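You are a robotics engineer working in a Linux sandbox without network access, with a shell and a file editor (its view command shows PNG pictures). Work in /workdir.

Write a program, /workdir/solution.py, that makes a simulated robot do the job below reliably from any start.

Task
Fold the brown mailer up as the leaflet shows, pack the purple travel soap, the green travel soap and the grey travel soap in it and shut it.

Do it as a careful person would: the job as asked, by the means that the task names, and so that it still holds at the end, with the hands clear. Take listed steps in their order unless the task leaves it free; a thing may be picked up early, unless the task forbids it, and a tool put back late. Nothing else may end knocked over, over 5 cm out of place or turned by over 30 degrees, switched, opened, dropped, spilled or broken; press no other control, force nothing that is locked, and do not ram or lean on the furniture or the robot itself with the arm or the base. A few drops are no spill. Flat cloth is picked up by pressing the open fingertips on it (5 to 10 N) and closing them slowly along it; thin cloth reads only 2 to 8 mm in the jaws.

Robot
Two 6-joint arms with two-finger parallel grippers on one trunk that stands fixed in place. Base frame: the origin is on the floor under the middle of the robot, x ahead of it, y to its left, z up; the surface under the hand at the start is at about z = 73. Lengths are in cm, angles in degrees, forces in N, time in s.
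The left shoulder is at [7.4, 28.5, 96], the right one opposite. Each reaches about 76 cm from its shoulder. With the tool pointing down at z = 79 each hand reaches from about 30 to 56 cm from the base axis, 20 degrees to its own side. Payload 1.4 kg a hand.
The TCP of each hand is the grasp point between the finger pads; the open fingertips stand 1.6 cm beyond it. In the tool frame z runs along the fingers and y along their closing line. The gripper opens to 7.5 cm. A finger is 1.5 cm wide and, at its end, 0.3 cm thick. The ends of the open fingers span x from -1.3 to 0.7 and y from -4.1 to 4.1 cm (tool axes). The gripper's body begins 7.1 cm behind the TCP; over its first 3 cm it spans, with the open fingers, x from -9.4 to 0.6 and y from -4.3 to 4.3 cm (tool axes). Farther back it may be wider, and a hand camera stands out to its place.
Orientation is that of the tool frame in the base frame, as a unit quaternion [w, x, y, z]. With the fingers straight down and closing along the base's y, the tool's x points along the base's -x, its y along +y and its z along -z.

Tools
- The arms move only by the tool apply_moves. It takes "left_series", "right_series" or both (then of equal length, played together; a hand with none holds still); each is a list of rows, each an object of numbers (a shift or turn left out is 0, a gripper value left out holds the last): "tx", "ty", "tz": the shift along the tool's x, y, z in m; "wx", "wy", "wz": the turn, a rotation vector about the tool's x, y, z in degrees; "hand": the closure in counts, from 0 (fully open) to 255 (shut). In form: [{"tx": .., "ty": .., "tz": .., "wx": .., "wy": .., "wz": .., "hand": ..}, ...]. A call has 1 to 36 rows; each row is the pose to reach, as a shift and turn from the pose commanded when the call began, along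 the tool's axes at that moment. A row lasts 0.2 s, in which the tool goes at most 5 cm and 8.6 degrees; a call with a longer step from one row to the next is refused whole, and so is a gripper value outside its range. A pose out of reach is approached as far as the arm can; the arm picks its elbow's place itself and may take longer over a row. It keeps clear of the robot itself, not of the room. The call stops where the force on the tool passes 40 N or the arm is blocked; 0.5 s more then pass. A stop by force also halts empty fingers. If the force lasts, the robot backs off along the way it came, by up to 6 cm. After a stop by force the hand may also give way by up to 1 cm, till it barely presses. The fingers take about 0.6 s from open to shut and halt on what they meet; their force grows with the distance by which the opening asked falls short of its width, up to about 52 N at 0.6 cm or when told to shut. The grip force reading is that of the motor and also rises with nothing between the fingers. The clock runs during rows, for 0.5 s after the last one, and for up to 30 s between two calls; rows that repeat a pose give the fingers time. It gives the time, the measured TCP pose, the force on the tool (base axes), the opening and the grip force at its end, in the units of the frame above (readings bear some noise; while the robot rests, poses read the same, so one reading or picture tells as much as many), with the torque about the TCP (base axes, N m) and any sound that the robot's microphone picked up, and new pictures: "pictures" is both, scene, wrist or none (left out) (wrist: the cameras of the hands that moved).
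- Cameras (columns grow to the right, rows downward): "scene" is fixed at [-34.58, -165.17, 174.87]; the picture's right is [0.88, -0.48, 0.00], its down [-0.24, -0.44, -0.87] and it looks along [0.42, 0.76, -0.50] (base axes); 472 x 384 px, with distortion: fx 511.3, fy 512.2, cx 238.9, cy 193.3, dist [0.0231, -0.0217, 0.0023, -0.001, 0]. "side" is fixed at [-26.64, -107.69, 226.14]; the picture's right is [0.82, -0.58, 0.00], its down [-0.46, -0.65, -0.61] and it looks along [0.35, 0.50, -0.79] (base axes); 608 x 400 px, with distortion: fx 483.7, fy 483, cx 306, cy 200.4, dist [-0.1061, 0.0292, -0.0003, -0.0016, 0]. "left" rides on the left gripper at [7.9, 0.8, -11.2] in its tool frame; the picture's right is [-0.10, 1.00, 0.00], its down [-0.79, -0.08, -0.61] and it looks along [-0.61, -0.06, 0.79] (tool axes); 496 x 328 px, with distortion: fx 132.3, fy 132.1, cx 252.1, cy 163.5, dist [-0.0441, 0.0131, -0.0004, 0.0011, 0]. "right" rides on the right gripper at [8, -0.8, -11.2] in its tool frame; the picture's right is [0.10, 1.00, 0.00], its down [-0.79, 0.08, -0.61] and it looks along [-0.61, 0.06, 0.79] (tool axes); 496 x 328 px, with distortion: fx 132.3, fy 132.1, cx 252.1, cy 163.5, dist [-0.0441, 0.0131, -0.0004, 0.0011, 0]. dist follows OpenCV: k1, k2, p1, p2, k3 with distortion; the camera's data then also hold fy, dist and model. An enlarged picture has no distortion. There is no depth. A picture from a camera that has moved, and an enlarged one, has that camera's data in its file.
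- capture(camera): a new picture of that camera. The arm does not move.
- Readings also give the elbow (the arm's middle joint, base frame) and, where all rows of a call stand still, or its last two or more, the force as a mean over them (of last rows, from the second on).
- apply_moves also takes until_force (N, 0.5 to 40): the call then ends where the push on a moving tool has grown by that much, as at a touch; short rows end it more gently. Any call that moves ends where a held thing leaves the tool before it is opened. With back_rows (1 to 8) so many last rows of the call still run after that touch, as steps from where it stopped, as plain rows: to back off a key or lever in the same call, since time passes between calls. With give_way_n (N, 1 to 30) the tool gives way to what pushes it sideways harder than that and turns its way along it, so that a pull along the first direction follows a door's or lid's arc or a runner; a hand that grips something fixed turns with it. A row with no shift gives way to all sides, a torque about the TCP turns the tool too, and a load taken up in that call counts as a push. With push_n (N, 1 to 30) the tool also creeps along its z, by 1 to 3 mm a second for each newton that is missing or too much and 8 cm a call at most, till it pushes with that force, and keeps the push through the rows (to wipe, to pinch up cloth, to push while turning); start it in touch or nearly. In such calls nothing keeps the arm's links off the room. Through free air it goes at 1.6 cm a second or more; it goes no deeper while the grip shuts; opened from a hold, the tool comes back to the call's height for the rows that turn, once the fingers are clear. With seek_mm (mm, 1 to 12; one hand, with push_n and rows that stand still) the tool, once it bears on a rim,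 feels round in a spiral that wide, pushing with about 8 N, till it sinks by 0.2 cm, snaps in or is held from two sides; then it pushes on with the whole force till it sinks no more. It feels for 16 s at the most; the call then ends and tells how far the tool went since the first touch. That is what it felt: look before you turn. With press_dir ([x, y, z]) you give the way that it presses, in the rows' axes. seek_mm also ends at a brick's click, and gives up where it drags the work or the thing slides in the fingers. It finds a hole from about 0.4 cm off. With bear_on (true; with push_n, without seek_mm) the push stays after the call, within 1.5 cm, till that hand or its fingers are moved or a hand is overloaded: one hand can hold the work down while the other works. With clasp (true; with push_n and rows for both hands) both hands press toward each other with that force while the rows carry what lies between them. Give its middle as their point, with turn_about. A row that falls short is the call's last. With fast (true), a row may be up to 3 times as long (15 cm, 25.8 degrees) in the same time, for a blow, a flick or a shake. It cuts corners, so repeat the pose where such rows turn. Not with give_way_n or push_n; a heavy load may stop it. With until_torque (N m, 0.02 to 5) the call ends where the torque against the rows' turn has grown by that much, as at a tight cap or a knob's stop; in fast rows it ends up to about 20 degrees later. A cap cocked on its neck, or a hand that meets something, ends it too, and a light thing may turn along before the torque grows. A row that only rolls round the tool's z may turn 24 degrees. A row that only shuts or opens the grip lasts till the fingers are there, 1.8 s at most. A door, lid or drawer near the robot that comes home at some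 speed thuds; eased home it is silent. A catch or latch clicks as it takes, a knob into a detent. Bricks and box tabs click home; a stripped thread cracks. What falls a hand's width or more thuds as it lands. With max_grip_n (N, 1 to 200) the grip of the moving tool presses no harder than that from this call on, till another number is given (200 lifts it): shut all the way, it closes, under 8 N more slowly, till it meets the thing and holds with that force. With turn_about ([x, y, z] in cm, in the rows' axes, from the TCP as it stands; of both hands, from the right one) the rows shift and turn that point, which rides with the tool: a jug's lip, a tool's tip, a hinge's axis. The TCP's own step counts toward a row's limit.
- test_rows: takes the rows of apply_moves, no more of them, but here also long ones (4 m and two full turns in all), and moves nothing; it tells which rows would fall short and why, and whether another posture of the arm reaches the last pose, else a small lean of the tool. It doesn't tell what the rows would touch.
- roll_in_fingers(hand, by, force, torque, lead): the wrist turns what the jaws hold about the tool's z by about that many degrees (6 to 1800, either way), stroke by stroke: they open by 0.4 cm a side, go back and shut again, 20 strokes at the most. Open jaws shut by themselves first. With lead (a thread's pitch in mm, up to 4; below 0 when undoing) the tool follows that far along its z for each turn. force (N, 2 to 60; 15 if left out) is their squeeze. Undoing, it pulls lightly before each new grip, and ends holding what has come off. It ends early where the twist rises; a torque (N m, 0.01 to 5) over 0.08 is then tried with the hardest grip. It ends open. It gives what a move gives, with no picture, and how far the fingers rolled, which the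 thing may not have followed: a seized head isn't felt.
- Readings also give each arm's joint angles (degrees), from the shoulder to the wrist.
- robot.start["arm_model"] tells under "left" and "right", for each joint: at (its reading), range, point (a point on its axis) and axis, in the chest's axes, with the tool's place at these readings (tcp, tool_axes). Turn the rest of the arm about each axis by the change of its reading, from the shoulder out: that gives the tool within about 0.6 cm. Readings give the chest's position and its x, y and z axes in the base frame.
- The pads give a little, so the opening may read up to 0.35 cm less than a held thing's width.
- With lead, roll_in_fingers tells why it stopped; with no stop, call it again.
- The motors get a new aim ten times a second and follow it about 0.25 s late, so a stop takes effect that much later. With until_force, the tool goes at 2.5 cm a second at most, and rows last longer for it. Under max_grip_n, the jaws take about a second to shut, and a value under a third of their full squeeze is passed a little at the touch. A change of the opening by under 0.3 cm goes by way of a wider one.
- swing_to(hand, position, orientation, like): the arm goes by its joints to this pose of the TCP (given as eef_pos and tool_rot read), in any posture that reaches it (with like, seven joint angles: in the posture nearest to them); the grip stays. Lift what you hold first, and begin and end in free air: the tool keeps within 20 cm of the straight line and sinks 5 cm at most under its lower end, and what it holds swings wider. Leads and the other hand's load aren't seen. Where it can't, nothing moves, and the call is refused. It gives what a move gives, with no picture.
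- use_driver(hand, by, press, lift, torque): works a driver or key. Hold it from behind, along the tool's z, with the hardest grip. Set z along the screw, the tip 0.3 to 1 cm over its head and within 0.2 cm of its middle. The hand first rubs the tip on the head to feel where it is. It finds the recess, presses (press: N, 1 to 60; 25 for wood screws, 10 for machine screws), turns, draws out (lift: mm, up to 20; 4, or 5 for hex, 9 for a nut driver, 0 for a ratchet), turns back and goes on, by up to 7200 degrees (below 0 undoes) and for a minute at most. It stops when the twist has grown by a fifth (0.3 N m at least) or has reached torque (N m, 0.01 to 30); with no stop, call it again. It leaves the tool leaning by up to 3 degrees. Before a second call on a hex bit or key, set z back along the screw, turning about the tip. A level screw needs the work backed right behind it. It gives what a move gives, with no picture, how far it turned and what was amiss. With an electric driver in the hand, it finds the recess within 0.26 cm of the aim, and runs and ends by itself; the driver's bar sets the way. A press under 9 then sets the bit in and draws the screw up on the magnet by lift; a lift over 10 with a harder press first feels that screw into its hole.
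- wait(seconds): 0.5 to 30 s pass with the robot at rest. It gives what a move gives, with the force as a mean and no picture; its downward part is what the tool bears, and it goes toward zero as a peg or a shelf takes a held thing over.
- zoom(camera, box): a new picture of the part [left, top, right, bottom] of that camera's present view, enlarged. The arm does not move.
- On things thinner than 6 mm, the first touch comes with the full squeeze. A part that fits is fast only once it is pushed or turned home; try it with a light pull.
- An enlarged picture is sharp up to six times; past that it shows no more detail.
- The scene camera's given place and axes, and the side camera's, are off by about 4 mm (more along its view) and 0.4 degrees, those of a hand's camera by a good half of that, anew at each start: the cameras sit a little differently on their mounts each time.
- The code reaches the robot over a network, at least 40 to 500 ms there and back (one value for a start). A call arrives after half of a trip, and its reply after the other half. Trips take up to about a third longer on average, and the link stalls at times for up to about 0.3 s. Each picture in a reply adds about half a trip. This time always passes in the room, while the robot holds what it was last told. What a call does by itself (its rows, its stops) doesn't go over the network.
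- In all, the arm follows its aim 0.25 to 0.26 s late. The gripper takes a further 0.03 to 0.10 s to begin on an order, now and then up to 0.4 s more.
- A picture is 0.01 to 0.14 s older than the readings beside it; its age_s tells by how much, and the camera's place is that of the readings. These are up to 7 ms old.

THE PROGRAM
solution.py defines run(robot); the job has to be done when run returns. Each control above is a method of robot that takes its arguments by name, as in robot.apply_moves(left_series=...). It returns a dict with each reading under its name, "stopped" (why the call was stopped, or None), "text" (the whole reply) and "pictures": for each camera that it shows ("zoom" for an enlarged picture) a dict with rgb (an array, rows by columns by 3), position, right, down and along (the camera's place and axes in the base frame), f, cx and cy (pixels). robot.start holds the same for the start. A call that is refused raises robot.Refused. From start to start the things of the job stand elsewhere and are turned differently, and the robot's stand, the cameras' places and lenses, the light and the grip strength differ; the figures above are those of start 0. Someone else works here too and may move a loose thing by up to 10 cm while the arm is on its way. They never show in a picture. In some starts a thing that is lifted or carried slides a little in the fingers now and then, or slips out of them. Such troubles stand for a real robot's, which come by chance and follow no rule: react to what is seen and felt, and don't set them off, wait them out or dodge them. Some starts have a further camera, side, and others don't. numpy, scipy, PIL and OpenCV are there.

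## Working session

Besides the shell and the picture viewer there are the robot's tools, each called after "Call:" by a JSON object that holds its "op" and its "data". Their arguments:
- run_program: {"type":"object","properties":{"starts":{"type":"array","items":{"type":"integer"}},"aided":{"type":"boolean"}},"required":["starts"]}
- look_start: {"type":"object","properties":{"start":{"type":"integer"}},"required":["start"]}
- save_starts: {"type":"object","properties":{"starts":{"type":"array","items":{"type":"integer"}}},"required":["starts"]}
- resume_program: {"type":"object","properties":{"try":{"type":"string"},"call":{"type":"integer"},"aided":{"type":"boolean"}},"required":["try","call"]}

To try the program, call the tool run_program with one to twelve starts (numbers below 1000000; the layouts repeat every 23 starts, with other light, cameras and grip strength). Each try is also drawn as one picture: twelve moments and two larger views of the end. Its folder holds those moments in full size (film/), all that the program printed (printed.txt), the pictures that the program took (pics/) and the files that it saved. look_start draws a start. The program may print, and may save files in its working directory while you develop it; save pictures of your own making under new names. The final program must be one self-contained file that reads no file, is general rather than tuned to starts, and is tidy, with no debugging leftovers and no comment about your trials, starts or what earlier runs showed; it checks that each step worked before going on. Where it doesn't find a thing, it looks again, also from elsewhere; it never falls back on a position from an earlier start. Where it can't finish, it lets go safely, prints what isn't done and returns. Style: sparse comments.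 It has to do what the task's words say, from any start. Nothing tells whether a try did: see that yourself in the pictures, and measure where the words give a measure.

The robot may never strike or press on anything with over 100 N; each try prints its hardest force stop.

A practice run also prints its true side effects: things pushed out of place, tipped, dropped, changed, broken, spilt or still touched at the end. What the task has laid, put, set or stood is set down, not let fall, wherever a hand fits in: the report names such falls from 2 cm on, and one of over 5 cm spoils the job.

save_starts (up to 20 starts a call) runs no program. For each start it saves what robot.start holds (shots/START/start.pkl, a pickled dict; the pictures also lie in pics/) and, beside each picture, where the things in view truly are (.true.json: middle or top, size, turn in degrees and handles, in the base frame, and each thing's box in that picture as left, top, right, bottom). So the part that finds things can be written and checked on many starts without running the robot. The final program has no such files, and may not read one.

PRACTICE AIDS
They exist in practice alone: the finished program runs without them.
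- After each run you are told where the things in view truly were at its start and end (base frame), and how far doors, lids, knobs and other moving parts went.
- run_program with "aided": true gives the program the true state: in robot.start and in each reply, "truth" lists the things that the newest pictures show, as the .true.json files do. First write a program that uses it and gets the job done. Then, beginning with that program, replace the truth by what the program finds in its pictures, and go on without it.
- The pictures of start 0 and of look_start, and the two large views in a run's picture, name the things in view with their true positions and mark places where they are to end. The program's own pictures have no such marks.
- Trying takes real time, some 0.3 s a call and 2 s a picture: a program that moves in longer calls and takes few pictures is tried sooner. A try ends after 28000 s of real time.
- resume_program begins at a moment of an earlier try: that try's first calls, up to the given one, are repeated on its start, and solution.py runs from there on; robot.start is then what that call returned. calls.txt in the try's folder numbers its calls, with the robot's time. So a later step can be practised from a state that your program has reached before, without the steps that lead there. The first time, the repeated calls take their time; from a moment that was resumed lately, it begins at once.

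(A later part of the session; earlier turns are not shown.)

```bash
cd /workdir; cat src/f_fold.py
```

```text
from e_slide import *

SIDE_OF = {1: 'right', -1: 'left'}
LETTER = {1: 'R', -1: 'L'}
PALM = np.array([0.6, 0, -7.1])


def on_wall(k, angle, x, r, off):
    """A point of the front (k = -1) or back wall: r from its crease, off outside its middle plane."""
    c, s = np.cos(np.radians(angle)), np.sin(np.radians(angle))
    return np.array([x, k * (5.4 + r * c + off * s), CARD / 2 + r * s - off * c])


class Folder(Mover):
    """The single folds. Poses are written for the box's right side; k = -1 mirrors them."""

    def tool(self, k, point, z, x, tip=TIP):
        m = np.array([k, 1, 1])
        return self.sight.box @ tip_at(m * point, axes(m * z, m * x), tip)

    def push(self, k, force):
        return self.sight.box[:3, :3] @ (np.array([k, 1, 1]) * force)

    def pry(self, rise):
        """One fingertip pins the front crease; the other grips the wall's edge and lifts it a little, by friction."""
        arm, axis, out = self.arms['right'], -self.sight.box[:3, 0], -self.sight.box[:3, 1]

        def tip(which=1.0):
            return np.array([0.55, -which * (self.width('right') / 2 + 0.1), 1.5])

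        def jaws_at(height):
            R = rot([1, 0, 0], 2.2)
            return self.tool(1, [5, -5.55, height], R @ [-0.6, 0, -1], R @ [1, 0, 0], [0.55, -3.85, 1.5])

        def bear(T, which, force=20):
            return arm.within(arm.pressing(T, tip(which), -force * UP))

        def state(tag):
            self.note(tag, self.tip_in_box('right', tip()).round(2), self.tip_in_box('right', tip(-1)).round(2), self.width('right'))

        self.travel('right', jaws_at(2.5 + self.sight.angles['front'] / 9), OPEN)
        self.look(0.7, {'front': 3}, SIDES)
        self.settle('right', jaws_at(1.3))
        self.move('right', [pose(-UP) @ self.command['right'], bear(self.sight.aim('right', jaws_at(0.1)), 0.3)], speed=0.7)
        for left in (2, 1, 0):
            for _ in range(2):
                self.move('right', [bear(self.reading('right'), 0.3)])
            self.jaws('right', 5.0, grip=11)
            state('shut')
            short = OPEN - self.width('right')
            if not (left and 0.5 < short < 1.8):
                break
            T = self.reading('right')
            raised, step = turn(apply(T, tip(-1)), axis, -4) @ T, pose(-out * short / 2)
            self.move('right', [bear(raised, -1, 14), bear(step @ raised, -1, 14)], [5.0, OPEN], speed=0.8)
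            self.move('right', [bear(step @ T, 0.3)], speed=0.8)
        T, width = self.reading('right'), self.width('right')
        self.move('right', [bear(turn(apply(T, tip()), axis, a) @ T, 1) for a in np.linspace(0, rise, 7)])
        self.brace = 'right', self.where('right'), -20 * UP, tip()
        state('rolled')
        self.mark('rolled')
        return width - 0.5 < self.width('right') > 5.5

    def lift_front(self, rise):
        """The left hand slides a finger under the pried edge and bends the wall half up."""
        attitude, opening = (92, 22, 90), 5.0
        tip = TIP - [0, np.sign(facing(-1, *attitude)[2, 1]) * (opening / 2 + 0.15), 0]
        self.travel('left', self.spot(-1, [4, -16.5, 1.5], attitude, tip), opening)
        if self.pry(rise):
            self.lead(-1, [[4, -15.5, 0.3], [4, -14.5, 0.15], [4, -10.6, 0.15]], attitude, [0 * UP, -2 * UP, [0, 1, -1.5]], 0.8, tip)
            self.mark('under', 'left', tip)
            self.jaws('right', OPEN)
            self.bend('left', self.wall_stage(-1, -1, 4, {0: attitude}, 5.7, tip), np.linspace(14, 68, 5), 3, tip)
            self.lead(-1, [[4, -16, 3]], attitude, tip=tip)
            self.sight.angles['front'] = 35
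        self.move('right', [self.reading('right')], OPEN, 2.5)
        T = self.reading('right')
        self.move('right', [pose(2 * UP) @ T, pose(6 * UP - 3 * T[:3, 2]) @ T], speed=2.5)

    def spot(self, k, point, attitude, tip=TIP):
        return self.sight.box @ tip_at(np.array([k, 1, 1]) * point, facing(k, *attitude), tip)

    def lead(self, k, path, attitude, force=(0, 0, 0), speed=1.2, tip=TIP):
        """Leads the fingertips through points of the box's frame."""
        side = SIDE_OF[k]
        attitude, force = np.broadcast_to(attitude, (len(path), 3)), np.broadcast_to(force, (len(path), 3))
        return self.move(side, [self.aim(side, self.spot(k, p, a, tip), self.push(k, f), tip) for p, a, f in zip(path, attitude, force)],
                         speed=speed)

    def hold(self, k, spot, attitude, force, height=1.0):
        point = np.array([*spot, CARD])
        back = -slant(*attitude[:2])
        self.travel(SIDE_OF[k], self.spot(k, point + height * UP + 3 * back, attitude), 0)
        self.lead(k, [point + height * UP], attitude)
        self.lead(k, [point - 0.2 * UP, point], attitude, [0 * UP, -force * UP], 0.5)
        self.held = k, point, attitude
        self.brace = SIDE_OF[k], self.spot(k, point, attitude), -force * UP, TIP

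    def unhold(self):
        k, point, attitude = self.held
        self.lead(k, [point, point + UP - 5 * slant(*attitude[:2])], attitude)

    def tip_in_box(self, side, tip=TIP):
        return apply(inv(self.sight.box) @ self.where(side), tip)

    def press(self, side, stages, speed=1.2, openings=None, tip=TIP):
        """Leads one hand through poses at which it exerts forces, while the holding hand bears against them."""
        holder, T, force, point = self.brace
        return self.together({side: [self.aim(side, P, f, tip) for P, f in stages],
                              holder: [self.aim(holder, T, force - f * [1, 1, 0], point) for _, f in stages]},
                             {} if openings is None else {side: openings}, speed)

    def bend(self, side, stage, angles, dwell, tip=TIP, limit=16):
        """Folds a panel against a load that is learnt on the way. stage(angle) gives pose, normal and expected load."""
        extra = 0.0
        for angle in np.r_[angles, [angles[-1]] * 4]:
            T, normal, load = stage(angle)
            self.press(side, [(T, normal * (load + extra))], tip=tip)
            lag = (apply(T, tip) - apply(self.where(side), tip)) @ normal
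            self.note(round(angle), self.tip_in_box(side, tip).round(1), round(lag, 2), round(load + extra, 1), self.tip_in_box(other(side)).round(1))
            if angle == angles[-1] and lag < 0.2:
                break
            give = normal @ np.linalg.solve(self.arms[side].stiffness(T, tip), normal)
            extra = np.clip(extra + np.clip(0.7 * lag / give, -2, 2), -load, limit - load)
        self.wait(dwell)
        self.mark('peak')
        back = [stage(a) for a in np.linspace(angle, 0.6 * angle - 15, 9)]
        self.press(side, [(T, n * (load + extra) * max(0, 1 - i / 6)) for i, (T, n, _) in enumerate(back)], tip=tip)

    def wall_stage(self, k, wall, x, attitudes, r=6.1, tip=TIP):
        def stage(angle):
            attitude = [np.interp(angle, list(attitudes), v) for v in zip(*attitudes.values())]
            normal = self.push(k, on_wall(wall, angle, 0, 0, 0) - on_wall(wall, angle, 0, 0, 1))
            return self.spot(k, on_wall(wall, angle, x, r, 0.35), attitude, tip), normal, 2 + angle / 25
        return stage

    def under_lid(self):
        rest, presser, rod = self.sight.angles['front'], (85, 66, 0), (75 - heading(self.sight.box), 18, 90)
        arc = [on_wall(-1, a, 0, 5.3, -0.25) for a in np.linspace(rest + 8, 0, 7)]
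        self.travel('right', self.spot(1, [4, 32, 3], rod), 0)
        self.travel('left', self.spot(-1, arc[0] + 4 * UP, presser), 0)
        self.lead(-1, arc[:1], presser)
        self.lead(-1, arc, presser, np.outer(np.linspace(0, 4, 7), -UP), 0.3)
        self.lead(1, [[1.5, 15.5, 2.2]], rod)
        self.mark('under', 'right')
        self.lead(-1, arc[::-1] + [arc[0] + 3 * UP], presser, speed=0.8)
        self.hold(-1, (-1, -1.5), (90, 52, 90), 17, 3)
        self.mark('holding', 'left')

    def bend_front(self, spot, attitude, peak, dwell):
        self.hold(1, spot, attitude, 15)
        stage = self.wall_stage(-1, -1, 2.5, {30: (95, 19, 90), 95: (97, 21, 90), 148: (105, 30, 90)})
        start = self.sight.angles['front'] - 6
        self.travel('left', pose(-3 * self.sight.box[:3, 1]) @ stage(start)[0], 0)
        self.bend('left', stage, np.linspace(start, peak, 2 + int((peak - start) / 14)), dwell)
        self.sight.angles['front'] = max(start, 0.62 * (peak - 14))
        self.lead(-1, [[2.5, -13, 5]], (95, 22, 90))
        self.mark('front')
        self.lead(1, [[*spot, CARD], [spot[0], 0.8 * spot[1], 4], [3, 0.3 * spot[1], 11]], attitude, speed=2)

    def grip_front(self, k, dip=65, x=4.5):
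        side, attitude = SIDE_OF[k], (180, dip, 0)
        grasp = self.spot(k, [x, -5.4, 4.5], attitude)
        self.travel(side, self.spot(k, [x, -6, 9], attitude), 4.5)
        self.lead(k, [[x, -5.8, 4.5]], attitude)
        self.move(side, [self.aim(side, grasp)], 0, grip=200)
        self.wait(1)
        self.gripped = side, inv(self.sight.box) @ grasp

    def shift_box(self, goal, press=1.5, lean=0):
        side, grasp = self.gripped
        box, grasp = self.sight.box, turn([0, -5.4, 0], [1, 0, 0], lean) @ grasp
        self.move(side, [self.aim(side, blend(box, goal, u) @ grasp, -press * UP) for u in np.linspace(0, 1, 7)[1:]])
        self.sight.box = goal
        self.brace = side, goal @ grasp, -press * UP, TIP

    def let_go(self):
        side, grasp = self.gripped
        self.jaws(side, 3.5)
        self.move(side, [self.aim(side, pose(5 * UP) @ self.sight.box @ grasp)])

    def fold_ear(self, k, wall, peak=150):
        name = ('ear_b' if wall > 0 else 'ear_f') + LETTER[k]
        angle, start = self.sight.angles['back' if wall > 0 else 'front'], min(self.sight.angles[name], 20)
        attitude = (180 + 8 * wall, 27, 90)

        def point(a, r=3.7, off=0.6):
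            c, s = np.cos(np.radians(a)), np.sin(np.radians(a))
            return on_wall(wall, angle, 10 + r * c + off * s, 1.3, off * c - r * s)

        def stage(a, load):
            return self.spot(k, point(a), attitude), self.push(k, unit(point(a, off=0) - point(a))) * load

        self.travel(SIDE_OF[k], self.spot(k, point(start, 7, 3), attitude), 0)
        self.lead(k, [point(start, 3.7, 2.5), point(start)], attitude)
        self.mark('at ear', SIDE_OF[k])
        self.press(SIDE_OF[k], [stage(a, np.clip(a / 20, 0, 2.5)) for a in np.linspace(start, peak, 12)])
        self.wait(3)
        self.mark('ear peak', SIDE_OF[k])
        self.press(SIDE_OF[k], [stage(a, 0) for a in (110, 90, 70)])
        self.lead(k, [point(40, 5.5), point(30, 8)], attitude, speed=2)
        self.sight.angles[name] = 78

    def jaw_pose(self, k, point, dip, opening=0, lean=27):
        """The hand points in at the side wall, jaws above each other, with the lower fingertip at the point."""
        z = slant(180, dip) + [0, np.tan(np.radians(lean)), 0]
        return self.tool(k, point, z, np.array([0, -1.0, 0]), TIP - [0, k * (opening / 2 + 0.15), 0])

    def under_side(self, k):
        side, flat = SIDE_OF[k], self.sight.box
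        self.travel(side, self.jaw_pose(k, [29, -3.5, 1.5], 24), 0)
        self.shift_box(flat @ turn([-k * 10.33, 0, 0], [0, -k, 0], 16), 0)
        tilted, self.sight.box = self.sight.box, flat
        self.mark('tilt')
        self.move(side, [self.aim(side, self.jaw_pose(k, [21, -2, 1.3], 23))])
        self.sight.box = tilted
        self.shift_box(flat, 9, 8)
        self.mark('lowered', side)

    def side_sweep(self, k, stages, y=-0.5, lean=27):
        """stages: the outer wall's angle, the lower fingertip's height on it, the hand's dip, its push and its opening."""
        poses = []
        for angle, r, dip, load, opening in stages:
            c, s = np.cos(np.radians(angle)), np.sin(np.radians(angle))
            poses.append((self.jaw_pose(k, [10.33 + r * c + 0.3 * s, y, 0.15 + r * s - 0.3 * c], dip, opening, lean),
                          self.push(k, [-s * load, 0, c * load])))
        self.press(SIDE_OF[k], poses, openings=[s[-1] for s in stages])
        self.mark(str(stages[-1]), SIDE_OF[k])

    def raise_side(self, k):
        side = SIDE_OF[k]
        self.side_sweep(k, [(12, 8, 23, 1, 0), (20, 6.2, 23, 1, 0), (40, 6, 23, 2, 0), (60, 6, 24, 2, 0), (75, 6, 25, 2.5, 0), (90, 6, 27, 3, 0)])

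    def leave_side(self, k):
        self.side_sweep(k, [(70, 6, 25, 1.5, 0), (50, 6, 23, 0.5, 0), (35, 7, 23, 0, 0)])
        self.move(SIDE_OF[k], [self.aim(SIDE_OF[k], self.jaw_pose(k, [23, -1, 4], 24))], speed=3)
        self.sight.angles['outer' + LETTER[k]] = 38

    def roll_side(self, k):
        """Rolls the inner wall over between the open jaws, and keeps the double wall pinched."""
        side = SIDE_OF[k]
        self.travel(side, self.jaw_pose(k, [23, -1, 2], 24), 0)
        self.side_sweep(k, [(15, 8.5, 24, 0, 0), (25, 6.5, 24, 0, 2), (45, 5.5, 24, 0.5, 6), (60, 5.5, 24, 1, 6), (75, 5.5, 26, 1.5, 6),
                            (90, 5.5, 30, 2, 6), (90, 5.5, 45, 2, 6), (90, 5.5, 65, 2, 6)])
        self.side_sweep(k, [(90, 5.5, 78, 2, 6.6), (90, 4.3, 90, 1, 6.2), (90, 3, 90, 0, 5.2), (90, 2, 90, 0, 3.9)], 1.0, 32)
        self.side_sweep(k, [(90, 1.5, 90, 0, 2.4), (90, 1.3, 90, 0, 1.6)], 1.5, 36)
        self.sight.angles.update({'outer' + LETTER[k]: 90, 'top' + LETTER[k]: 80, 'inner' + LETTER[k]: 100,
                                  'ear_f' + LETTER[k]: 90, 'ear_b' + LETTER[k]: 90})
        self.clamp_side(k)

    def bear_on_side(self, k, force, opening, grip=None):
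        side, seat = SIDE_OF[k], self.jaw_pose(k, [10.33, 1.5, 1.3], 90, 0.4, 36)
        self.move(side, [self.aim(side, seat, -force * UP, PALM, (13, 22))], opening, 0.8, grip)
        self.brace = side, seat, -force * UP, TIP
        self.clicks += self.reply['text'].count('click')
        self.mark('f%d %s' % (force, opening), side)

    def clamp_side(self, k):
        self.bear_on_side(k, 0, 0, 200)
        self.bear_on_side(k, 0, 1.4)
        self.bear_on_side(k, 8, 1.4)
        self.bear_on_side(k, 8, 0, 8)

    def seat_side(self, k):
        """Presses the top down with the palm; the tabs click as the jaws let the inner wall slide."""
        self.clicks = 0
        for attempt in range(3):
            if attempt:
                self.clamp_side(k)
            self.bear_on_side(k, 29, 0)
            self.bear_on_side(k, 29, 1.4)
            self.bear_on_side(k, 8, 1.4)
            if self.clicks >= 2:
                self.bear_on_side(k, 8, 0, 30)
                return True

    def right_back_wall(self, k):
        """Pinches this side's back ear and draws the back wall upright by it."""
        side, angle = SIDE_OF[k], self.sight.angles['back']

        def pinch(x, r=2.5):
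            return self.jaw_pose(k, on_wall(1, angle, x + 0.15, r, -3.0), 90, 0, 12)

        self.travel(side, pinch(11, 9), 4.5)
        self.move(side, [self.aim(side, T) for T in (pinch(11), pinch(10))], [4.5, 2])
        self.jaws(side, 0)
        self.mark('pinched', side)
        box = self.sight.box
        T = box @ turn([0, 5.4, 0], [1, 0, 0], 88.5 - angle) @ inv(box) @ pinch(10)
        self.move(side, [self.aim(side, T)])
        self.brace = side, T, 0 * UP, TIP
        self.mark('back', side)

    def mark(self, *a):
        pass

    def note(self, *a):
        pass
```

```bash
cd /workdir; cat src/a_core.py src/b_model.py src/c_shape.py src/e_motion.py
```

```text
import re
from copy import copy
from functools import lru_cache
from types import SimpleNamespace
import numpy as np
import cv2
from scipy.spatial.transform import Rotation as Rot
from scipy.ndimage import gaussian_filter, map_coordinates
from scipy.spatial.distance import cdist

SIDES = ('left', 'right')
UP = np.array([0.0, 0.0, 1.0])
TABLE = 73.0
JOINT_STIFFNESS = np.array([80.0, 80, 80, 10, 10, 10])
MOST_GIVE = 10.5, 18.0
JOINT_FRICTION = np.array([0.3, 0.55, 0.5, 0.06, 0.06, 0.06])


def unit(v):
    v = np.asarray(v, float)
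    return v / np.linalg.norm(v)


def cross(a, b):
    return np.array([a[1] * b[2] - a[2] * b[1], a[2] * b[0] - a[0] * b[2], a[0] * b[1] - a[1] * b[0]], float)


def rot(axis, deg):
    return cv2.Rodrigues(unit(axis) * np.radians(deg))[0]


def pose(p=(0, 0, 0), R=np.eye(3)):
    T = np.eye(4)
    T[:3, :3] = R
    T[:3, 3] = p
    return T


def inv(T):
    return pose(-T[:3, :3].T @ T[:3, 3], T[:3, :3].T)


def apply(T, pts):
    return np.asarray(pts, float) @ T[:3, :3].T + T[:3, 3]


def rotvec(R):
    return Rot.from_matrix(R).as_rotvec(degrees=True)


def turn(point, axis, deg):
    R = rot(axis, deg)
    return pose(np.asarray(point, float) - R @ np.asarray(point, float), R)


def blend(A, B, s):
    R = A[:3, :3] @ Rot.from_rotvec(s * rotvec(A[:3, :3].T @ B[:3, :3]), degrees=True).as_matrix()
    return pose(A[:3, 3] + s * (B[:3, 3] - A[:3, 3]), R)


def gap(A, B):
    return np.linalg.norm(A[:3, 3] - B[:3, 3]), np.linalg.norm(rotvec(A[:3, :3].T @ B[:3, :3]))


def axes(z, x):
    z = unit(z)
    x = unit(np.asarray(x, float) - z * np.dot(x, z))
    return np.column_stack([x, cross(z, x), z])


def read_pose(reply, side):
    w, x, y, z = reply[side + '_tool_rot']
    return pose(reply[side + '_eef_pos'], Rot.from_quat([x, y, z, w]).as_matrix())


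class Arm:
    """Closed-form kinematics of one arm, from the model that the robot reports."""

    def __init__(self, start, side):
        m = start['arm_model'][side]
        chest = pose(start['chest position'], np.array(start['chest axes']).T)
        pts = apply(chest, m['point'])
        ax = np.array(m['axis']) @ chest[:3, :3].T
        tool = chest @ pose(m['tcp'], np.array(m['tool_axes']).T)
        q = m['at']
        self.base = np.array([pts[0][0], pts[0][1], pts[1][2]])
        self.offset = np.linalg.norm((pts[1] - pts[0])[:2])
        self.upper = np.linalg.norm(pts[3] - pts[1])
        self.fore = np.linalg.norm(pts[4] - pts[3])
        wrist = pts[5] + unit(ax[5]) * np.dot(pts[6] - pts[5], unit(ax[5]))
        self.link = np.linalg.norm(wrist - pts[4])
        self.wrist = apply(inv(tool), wrist)
        f = pts[4] - pts[3]
        self.crank = q[1] + q[3] - np.degrees(np.arctan2(np.linalg.norm(f[:2]), f[2]))
        self.range = np.array([m['range'][i] for i in (0, 1, 3, 4, 5, 6)])
        self.usual = np.array([-30 * np.sign(self.base[1]), 35, 90, 35, 90, 0])

    def solve(self, T):
        """Joint angles, the margin to the nearest limit (degrees), and the joints' places."""
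        w = apply(T, self.wrist)
        d = w - self.base
        yaw = np.arctan2(d[1], d[0])
        out = np.array([np.cos(yaw), np.sin(yaw), 0.0])
        lat = np.array([-out[1], out[0], 0.0])
        z = T[:3, 2]
        side = np.degrees(np.arcsin(np.clip(z @ lat, -1, 1)))
        pitch = np.arctan2(z @ out, z[2]) % (2 * np.pi)
        along = out * np.sin(pitch) + UP * np.cos(pitch)
        k = cross(lat, along)
        roll = np.degrees(np.arctan2(-T[:3, 1] @ k, T[:3, 0] @ k))
        p4 = w - self.link * along
        shoulder = self.base + self.offset * out
        r, h = (p4 - shoulder) @ out, (p4 - shoulder)[2]
        span = np.hypot(r, h)
        c = (span ** 2 - self.upper ** 2 - self.fore ** 2) / (2 * self.upper * self.fore)
        bend = np.arccos(np.clip(c, -1, 1))
        a = np.arctan2(r, h) - np.arctan2(self.fore * np.sin(bend), self.upper + self.fore * np.cos(bend))
        q2, q3 = np.degrees(a), np.degrees(bend) + self.crank
        q = np.array([np.degrees(yaw), q2, q3, np.degrees(pitch) - q2 - q3, 90 - side, roll])
        margin = min(np.min(q - self.range[:, 0]), np.min(self.range[:, 1] - q),
                     (self.upper + self.fore - 0.5 - span) * 4)
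        elbow = shoulder + self.upper * (out * np.sin(a) + UP * np.cos(a))
        return q, margin, np.array([shoulder, elbow, p4, w])

    def within(self, T):
        """T, or a pose near it that keeps off the joints' limits and the arm's full stretch."""
        q, margin, _ = self.solve(T)
        if margin > 1:
            return T
        low = self.range[:, 0] + 1
        low[2] = self.crank + 12
        return self.bent(T, np.clip(q, low, self.range[:, 1] - 1) - q)

    def screws(self, T):
        """A point on each joint's axis, and that axis, with the tool at T."""
        q, _, (shoulder, elbow, p4, w) = self.solve(T)
        a = np.radians(q[0])
        lat = np.array([-np.sin(a), np.cos(a), 0.0])
        return [(self.base, UP), (shoulder, lat), (elbow, lat), (p4, lat),
                (w, cross(lat, unit(w - p4))), (w, T[:3, 2])]

    def bent(self, T, degrees):
        """The tool's pose after the joints have turned on from T by these angles."""
        for (p, a), d in list(zip(self.screws(T), degrees))[::-1]:
            T = turn(p, a, d) @ T
        return T

    def levers(self, T, point):
        return np.array([cross(a, apply(T, point) - p) / 100 for p, a in self.screws(T)])

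    def pressing(self, T, point, force, most=MOST_GIVE):
        """The command under which the soft joints rest at T while that tool point exerts the force."""
        give = np.degrees(self.levers(T, point) @ force / JOINT_STIFFNESS)
        return self.bent(T, give / max(1, *np.divide(gap(T, self.bent(T, give)), most)))

    def stiffness(self, T, point):
        """Newtons per centimetre by which that tool point is pushed aside."""
        levers = self.levers(T, point)
        return np.linalg.inv(100 * levers.T / JOINT_STIFFNESS @ levers)

    def exerted(self, command, T, point):
        """The force that the tool point exerts, from how far the joints stand off their command."""
        torque = np.radians(self.solve(command)[0] - self.solve(T)[0]) * JOINT_STIFFNESS
        return np.linalg.lstsq(self.levers(T, point) / JOINT_FRICTION[:, None], torque / JOINT_FRICTION, rcond=None)[0]

    def error_terms(self, T):
        """How offset, sag and gear error of each joint enter its true angle."""
        q, _, (shoulder, elbow, p4, w) = self.solve(T)
        masses = [(1.2, (shoulder + elbow) / 2), (1.0, (elbow + p4) / 2), (0.45, (p4 + w) / 2), (0.4, w),
                  (0.75, apply(T, [-4, 0, -9.5]))]
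        load = [sum(m * 0.098 * cross(UP, c - p) @ a for m, c in masses[max(i - 1, 0):])
                for i, (p, a) in enumerate(self.screws(T))]
        return np.hstack([np.eye(6), np.diag(load / np.array([1, 5, 5, 1, 1, 1])), np.diag(np.radians(q - self.usual))])
from a_core import *

# The blank in its own frame: x to the right, y towards the lid, z up from the table.
CARD = 0.3
HALF_OUTLINES = {
    'base': (None, None, [(10.33, -5.4), (10.33, 5.4)]),
    'front': ('base', (0, -5.4), [(10.0, -12.68), (10.0, -5.4)]),
    'back': ('base', (0, 5.4), [(10.0, 5.4), (10.0, 12.68)]),
    'lid': ('back', (0, 12.68), [(9.22, 12.68), (9.22, 23.18)]),
    'tuck': ('lid', (0, 23.18), [(8.72, 23.18), (8.72, 27.7), (8.55, 28.55), (8.05, 29.3), (7.3, 29.8), (6.4, 29.98)]),
}
SIDE_OUTLINES = {
    'outer': ('base', 10.33, [(10.33, -5.55), (17.63, -5.55), (17.63, 5.55), (10.33, 5.55)]),
    'top': ('outer', 17.63, [(17.63, -5.2), (18.33, -5.2), (18.33, 5.2), (17.63, 5.2)]),
    'inner': ('top', 18.33, [(18.33, -5.18), (25.45, -4.9), (25.45, 4.9), (18.33, 5.18)]),
    'ear_f': ('front', 10.0, [(10.0, -12.52), (12.5, -12.35), (14.95, -10.95), (14.95, -6.1), (14.55, -5.72), (10.0, -5.72)]),
    'ear_b': ('back', 10.0, [(10.0, 5.72), (14.55, 5.72), (14.95, 6.1), (14.95, 10.95), (12.5, 12.35), (10.0, 12.52)]),
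    'wing': ('lid', 9.22, [(9.22, 13.0), (10.3, 13.2), (11.4, 13.7), (12.8, 14.7), (14.2, 16.0), (15.55, 17.5),
                           (15.55, 20.35), (9.22, 22.6)]),
}
SIGN = {'R': 1, 'L': -1}


def build_panels():
    panels = {}
    for name, (parent, pivot, half) in HALF_OUTLINES.items():
        outline = half + [(-x, y) for x, y in half[::-1]]
        panels[name] = (parent, pivot and np.array([*pivot, CARD / 2]), pivot and unit([0, pivot[1], 0]), np.array(outline))
    for s, k in SIGN.items():
        for name, (parent, x, outline) in SIDE_OUTLINES.items():
            parent = parent + s if parent in SIDE_OUTLINES else parent
            outline = np.array(outline)[::k] * [k, 1]
            panels[name + s] = (parent, np.array([k * x, 0, CARD / 2]), np.array([k, 0.0, 0]), outline)
    return panels


PANELS = build_panels()
HINGES = [n for n in PANELS if n != 'base']
FLAT = {n: 0.0 for n in HINGES}


def panel_frames(angles):
    """For each panel, the transform from its place in the flat blank to its place when folded."""
    frames = {'base': np.eye(4)}
    for name in HINGES:
        parent, pivot, out, _ = PANELS[name]
        frames[name] = frames[parent] @ turn(pivot, np.cross(out, UP), angles[name])
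    return frames


def beyond(outline, xy):
    """How far the points lie outside a convex outline."""
    e = np.roll(outline, -1, 0) - outline
    n = np.column_stack([e[:, 1], -e[:, 0]]) / np.linalg.norm(e, axis=1)[:, None]
    return np.max(xy[..., :2] @ n.T - np.sum(outline * n, 1), axis=-1)


def inside(outline, xy, margin=0.0):
    return beyond(outline, xy) < margin


def distance(outlines, xy):
    return np.min([beyond(o, xy) for o in outlines] + [np.full(xy.shape[:-1], 99.0)], 0)


def hull(points):
    return cv2.convexHull(np.array(points, np.float32)[:, :2].copy())[:, 0].astype(float)


def disc(middle, radius):
    return hull([middle[:2] + radius * np.array([np.cos(a), np.sin(a)]) for a in np.arange(16) * np.pi / 8])


def footprints(frames):
    return [hull([apply(F, [x, y, z]) for x, y in p[3] for z in (0, CARD)]) for F, p in zip(frames, PANELS.values())]
from b_model import *

SHELF = np.array([-10, -40, 80.5]), np.array([15.5, 40, 86.5])


@lru_cache(maxsize=None)
def hand_spheres(width):
    """Spheres (x, y, z, radius) that fill the gripper, in the tool frame."""
    out = []
    for z in (1.4, 0.8, 0.1, -0.7, -1.6, -2.6, -3.8, -5.2, -6.6):
        r = np.interp(-z, [-1.6, 1.3, 5.3], [0.16, 0.38, 1.15])
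        heel = np.interp(-z, [-1.6, 2.7, 4.2], [-0.45, -4.6, -9.2])
        for x in np.linspace(0.75 - r, heel + r, 2 + int((0.7 - heel - 2 * r) / (0.4 + r))):
            out += [(x, k * (width / 2 + r), z, r) for k in (1, -1)]
    out += [(x, y, -8.6, 1.4) for x in np.linspace(-8, -0.5, 5) for y in np.linspace(-2.9, 2.9, 4)]
    out += [(-4.4, 0, z, 3.0) for z in (-11, -13.5, -16, -18.5)] + [(-8, 0, -11.5, 1.6)]
    out += [(x, 0, -12, 0.9) for x in (-0.5, 1.2, 2.9, 4.6, 6.2)] + [(8.3, 0, -11.7, 2.2)]
    return np.array(out)


def arm_spheres(arm, T, width):
    """Spheres that fill the hand and its arm, in the base frame, and the margin to the joint limits."""
    _, margin, (shoulder, elbow, p4, w) = arm.solve(T)
    hand = hand_spheres(round(float(width), 1))
    lat = np.cross(UP, unit((w - arm.base) * [1, 1, 0]))
    motor = np.cross(lat, unit(w - p4))
    links = [(*(w - d * motor), 3.2) for d in (4, 7)] + [(*p4, 3.8), (*(p4 + w) / 2, 3.5)]
    links += [(*(p4 + s * (elbow - p4)), 3.6) for s in np.linspace(0.15, 1, 6)]
    links += [(*(elbow + s * (shoulder - elbow)), 4.0) for s in (0.2, 0.4, 0.6)]
    return np.vstack([np.column_stack([apply(T, hand[:, :3]), hand[:, 3]]), links]), margin


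def block_distance(spheres, low, high):
    d = np.maximum(low - spheres[:, :3], spheres[:, :3] - high)
    return np.linalg.norm(np.maximum(d, 0), axis=1) + np.minimum(d.max(1), 0) - spheres[:, 3]


def mutual_distance(a, b):
    return np.min(cdist(a[:, :3], b[:, :3]) - a[:, 3:] - b[:, 3])


def panel_distance(spheres, frame, outline):
    p = apply(inv(frame), spheres[:, :3])
    e = np.roll(outline, -1, 0) - outline
    d = p[:, None, :2] - outline
    t = np.clip(np.sum(d * e, 2) / np.sum(e * e, 1), 0, 1)
    side = np.linalg.norm(d - t[..., None] * e, axis=2).min(1) * ~inside(outline, p[:, :2])
    return np.hypot(side, p[:, 2] - CARD / 2) - CARD / 2 - spheres[:, 3]


def prism_distance(spheres, outline, height):
    aside, above = beyond(outline, spheres), spheres[:, 2] - TABLE - height
    return np.min(np.hypot(aside.clip(0), above.clip(0)) - spheres[:, 3])
from d_table import *

TIP = np.array([0.15, 0.0, 1.5])
OPEN = 7.5
LOAD = np.array([[x, y, 1.2, 1.2] for x in (-4.6, 0, 2.6) for y in (-1.5, 1.5)])


class Trouble(Exception):
    pass


def other(side):
    return SIDES[side == 'left']


def tip_at(point, R, tip=TIP):
    return pose(np.asarray(point, float) - R @ tip, R)


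class Rig:
    """Moves the arms, in true coordinates, and looks."""

    def __init__(self, robot):
        self.robot = robot
        self.arms = {s: Arm(robot.start, s) for s in SIDES}
        self.sight = Sight(self.arms)
        self.command = {s: read_pose(robot.start, s) for s in SIDES}
        self.opening = {s: OPEN for s in SIDES}
        self.grip_limit = {s: 200 for s in SIDES}
        self.reply = robot.start
        self.lenses = {}
        self.lenses = {name: self.view(name, picture) for name, picture in robot.start['pictures'].items()}
        self.fixed = [name for name in self.lenses if name not in SIDES]
        self.table, self.stands, self.soaps = None, [], {}
        self.adrift, self.clicks = set(), 0
        self.carrying = None
        self.random = np.random.default_rng(0)

    def reading(self, side):
        return read_pose(self.reply, side)

    def width(self, side):
        return self.reply[side + '_gripper_width']

    def where(self, side):
        return self.sight.true(side, self.reading(side))

    def spheres(self, side):
        return arm_spheres(self.arms[side], self.where(side), self.width(side))[0]

    def aim(self, side, T, force=None, tip=TIP, most=MOST_GIVE):
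        T = self.sight.aim(side, T)
        return self.arms[side].within(T if force is None else self.arms[side].pressing(T, tip, force, most))

    def play(self, plans, **options):
        """plans: for each hand, rows of (command, opening). Tells whether all of them ran as asked."""
        count = len(next(iter(plans.values())))
        for first in range(0, count, 36):
            series = {}
            for side, rows in plans.items():
                series[side + '_series'] = []
                for T, opening in rows[first:first + 36]:
                    D = inv(self.command[side]) @ T
                    values = np.r_[D[:3, 3] / 100, rotvec(D[:3, :3]), np.clip(255 * (1 - opening / OPEN), 0, 255)]
                    series[side + '_series'].append(dict(zip(('tx', 'ty', 'tz', 'wx', 'wy', 'wz', 'hand'), values.tolist())))
                self.command[side], self.opening[side] = T, opening
            self.reply = self.robot.apply_moves(**series, **options)
            rest = {s: plans.get(s, [(self.command[s], self.opening[s])] * count) for s in SIDES}
            if 'now the measured' in self.reply['text']:
                self.command = {side: self.reading(side) for side in SIDES}
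            slip = re.search(r'row (\d+).*left the tool', self.reply['stopped'] or '')
            if slip and self.carrying is None:
                rest = {s: list(zip(*rows[first + int(slip[1]) - 1:])) for s, rows in rest.items()}
                return self.together({s: r[0] for s, r in rest.items()}, {s: r[1] for s, r in rest.items()}, 4.6, **options)
            if self.reply['stopped'] or 'out of reach' in self.reply['text']:
                self.adrift.update(SIDES)
                if re.search('force|blocked', self.reply['stopped'] or ''):
                    raise Trouble(self.reply['stopped'])
                return False
        return True

    def anchor(self, side):
        """In free air, after a call that ended early: makes sure of the pose that the robot holds as commanded."""
        T = self.reading(side)
        try:
            self.reply = self.robot.swing_to(hand=side, position=T[:3, 3].tolist(), orientation=list(self.reply[side + '_tool_rot']),
                                             like=list(self.reply[side + '_joint angles']))
        except self.robot.Refused:
            pass
        self.command[side] = T
        self.adrift.discard(side)

    def together(self, commands, openings={}, speed=1.5, **options):
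        """Leads each hand through its commands, all in step; speed: cm in a row."""
        plans = {side: [(self.command[side], self.opening[side])] for side in commands}
        for i in range(len(next(iter(commands.values())))):
            gaps = [gap(plans[side][-1][0], commands[side][i]) for side in plans]
            count = 1 + int(max(max(far / speed, angle / min(8, 5 * speed)) for far, angle in gaps))
            for side, rows in plans.items():
                last, was = rows[-1]
                opening = openings[side][i] if side in openings else was
                rows += [(blend(last, commands[side][i], s), was + s * (opening - was)) for s in np.arange(1, count + 1) / count]
        return self.play({side: rows[1:] for side, rows in plans.items()}, **options)

    def move(self, side, commands, opening=None, speed=1.5, grip=None, **options):
        if grip is not None and grip != self.grip_limit[side]:
            options['max_grip_n'] = self.grip_limit[side] = grip
        return self.together({side: commands}, {} if opening is None else {side: np.broadcast_to(opening, len(commands))}, speed, **options)

    def jaws(self, side, opening, grip=200):
        return self.move(side, [self.command[side]], opening, grip=grip)

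    def settle(self, side, T, within=0.12):
        """Goes straight to T and takes out what friction leaves."""
        goal = self.aim(side, T)
        self.move(side, [goal])
        for _ in range(3):
            miss = goal[:3, 3] - self.reading(side)[:3, 3]
            if np.linalg.norm(miss) < within or np.linalg.norm(miss) > 1.0:
                break
            self.move(side, [pose(miss) @ self.command[side]])

    def wait(self, seconds):
        self.reply = self.robot.wait(seconds=seconds)

    def room_check(self, side, width):
        """A function that gives the clearances (cm) of this arm, at a pose, to everything known."""
        panels = [(F, p[3], apply(F, [*p[3].mean(0), 0])) for F, p in zip(self.sight.frames(), PANELS.values())
                  if apply(F, np.pad(p[3], ((0, 0), (0, 1))))[:, 2].max() > TABLE + 0.4]
        neighbour = self.spheres(other(side))
        prisms = [(outline, 32) for outline in self.stands] + [(soap_outline(F), SOAP[2]) for F in self.soaps.values()]

        def clearances(T):
            S, margin = arm_spheres(self.arms[side], T, width)
            if self.carrying is not None:
                S = np.vstack([np.column_stack([apply(T, LOAD[:, :3]), LOAD[:, 3]]), S])
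            card = 9.0
            for F, outline, middle in panels:
                close = S[np.linalg.norm(S[:, :3] - middle, axis=1) - S[:, 3] < 14]
                card = min(card, panel_distance(close, F, outline).min(initial=9))
            things = [prism_distance(S, *prism) for prism in prisms]
            return np.array([margin / 2, np.min(S[:, 2] - S[:, 3]) - TABLE - CARD, block_distance(S[:-3], *SHELF).min(),
                             mutual_distance(S, neighbour), card, min(things, default=9)])
        return clearances

    def route(self, side, goal, width):
        """A clear way by the joints from where the hand is to the goal, as poses."""
        arm, start = self.arms[side], self.where(side)
        clearances = self.room_check(side, width)
        ends = [(T, clearances(T)) for T in (start, goal)]
        q0, q1 = arm.solve(start)[0], arm.solve(goal)[0]
        if ends[1][1][0] < 0:
            raise Trouble('the %s hand cannot reach its place' % side)

        def at(q):
            return arm.bent(start, q - q0)

        def free(T):
            need = np.min([c - 0.25 + 0.2 * max(0, np.dot(gap(T, E), [1, 0.2]) - 1) for E, c in ends] + [np.full(6, 1.8)], 0)
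            return np.all(clearances(T) > need)

        def steps(a, b):
            count = 1 + int(np.max(abs(b - a) * [1.0, 0.9, 0.7, 0.45, 0.35, 0.25]) / 1.6)
            return [a + s * (b - a) for s in np.arange(1, count + 1) / count]

        def joined(a, b):
            qs = steps(a, b)
            return all(free(at(q)) for q in qs[2::4] + qs[0::4] + qs[1::2])

        def exits(T, q):
            found = [q]
            for shift in (6 * UP, -6 * T[:3, 2], 12 * UP, 10 * UP - 6 * T[:3, 2], 20 * UP):
                r, margin, _ = arm.solve(pose(shift) @ T)
                if margin > 2 and joined(q, r):
                    found.append(r)
            return found

        def ways():
            yield [q0, q1]
            outs, ins = exits(start, q0), exits(goal, q1)
            for a, b in sorted(((a, b) for a in outs for b in ins), key=lambda p: np.abs(np.r_[p[0] - q0, p[1] - q1]).sum()):
                yield [q0, a, b, q1]
            for i in range(150):
                a, b = outs[self.random.integers(len(outs))], ins[self.random.integers(len(ins))]
                via = np.clip((a + b) / 2 + self.random.normal(0, 10 + i / 5, 6), arm.range[:, 0] + 5, arm.range[:, 1] - 5)
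                if np.allclose(arm.solve(at(via))[0], via, atol=0.5) and free(at(via)):
                    yield [q0, a, via, b, q1]

        for way in ways():
            legs = list(zip(way, way[1:]))
            if all(joined(a, b) for a, b in (legs[1:-1] or legs)):
                return [at(q) for a, b in legs if np.any(a != b) for q in steps(a, b)[::-2][::-1]] or [goal]
        raise Trouble('no clear way for the %s hand' % side)

    def travel(self, side, goal, opening=None):
        opening = self.opening[side] if opening is None else opening
        if side in self.adrift:
            self.anchor(side)
        if opening < self.opening[side]:
            self.jaws(side, opening)
        way = self.route(side, goal, self.width(side))
        if not self.move(side, [self.aim(side, T) for T in way], speed=4.5):
            raise Trouble('the %s arm was stopped on its way' % side)
        if opening > self.opening[side]:
            self.jaws(side, opening)

    def view(self, name, picture):
        view = View(name, picture, self.reading(name) if name in SIDES else None, np.vstack([self.spheres(s) for s in SIDES]),
                    self.lenses[name].tint if self.lenses else None)
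        view.jitter = self.sight.local.get(name, view.jitter)
        self.sight.place(view)
        return view

    def capture(self, name):
        return self.view(name, self.robot.capture(camera=name)['pictures'][name])

    def picture(self, name, points):
        """An enlarged picture of the part of that camera's view that holds the points."""
        lens = copy(self.lenses[name])
        low, high = np.zeros(2), lens.size
        if name in SIDES:
            lens.pose = self.where(name) @ inv(lens.reading) @ lens.given
            low, high = np.array([70, 0]), np.array([lens.size[0] - 70, 0.68 * lens.size[1]])
        uv = lens.project(points[lens.shows(points)])
        if len(uv) < 3:
            return None
        a, b = np.clip(uv.min(0) - 8, low, high), np.clip(uv.max(0) + 8, low, high)
        half = np.max(np.maximum((b - a) / lens.size, 1 / 6)) * lens.size / 2
        middle = np.clip((a + b) / 2, half, lens.size - half)
        reply = self.robot.zoom(camera=name, box=np.r_[middle - half, middle + half].round().astype(int).tolist())
        return self.view(name, reply['pictures']['zoom'])

    def pictures(self, names, points):
        return [v for v in (self.picture(n, points) for n in names) if v]

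    def look(self, slide=1.0, doubts={}, names=('left', 'right', 'scene')):
        """Measures the mailer anew. Where it isn't as expected, it is looked for all over the table."""
        views = self.pictures(names, spread(self.sight.frames(), EDGE_POINTS, EDGE_OWNER))
        fit = self.sight.fit(views, slide, doubts)
        folded = [hinge for hinge, doubt in doubts.items() if doubt >= 10]
        if folded:
            for hinge in folded:
                fit.angles[hinge] = self.sight.scan(views, fit, hinge)
            doubts = {**doubts, **dict.fromkeys(folded, 2)}
            self.sight.angles.update({hinge: fit.angles[hinge] for hinge in folded})
            fit = self.sight.fit(views, slide, doubts)
        if fit.share < 0.55:
            views += [self.capture(name) for name in self.lenses]
            fit = max((self.sight.fit(views, 2.0, doubts, box) for box in (None, self.sight.search(views))), key=lambda f: f.good)
            if fit.share < 0.4:
                raise Trouble('the mailer does not look as it should')
        self.sight.accept(fit)
        return fit
```

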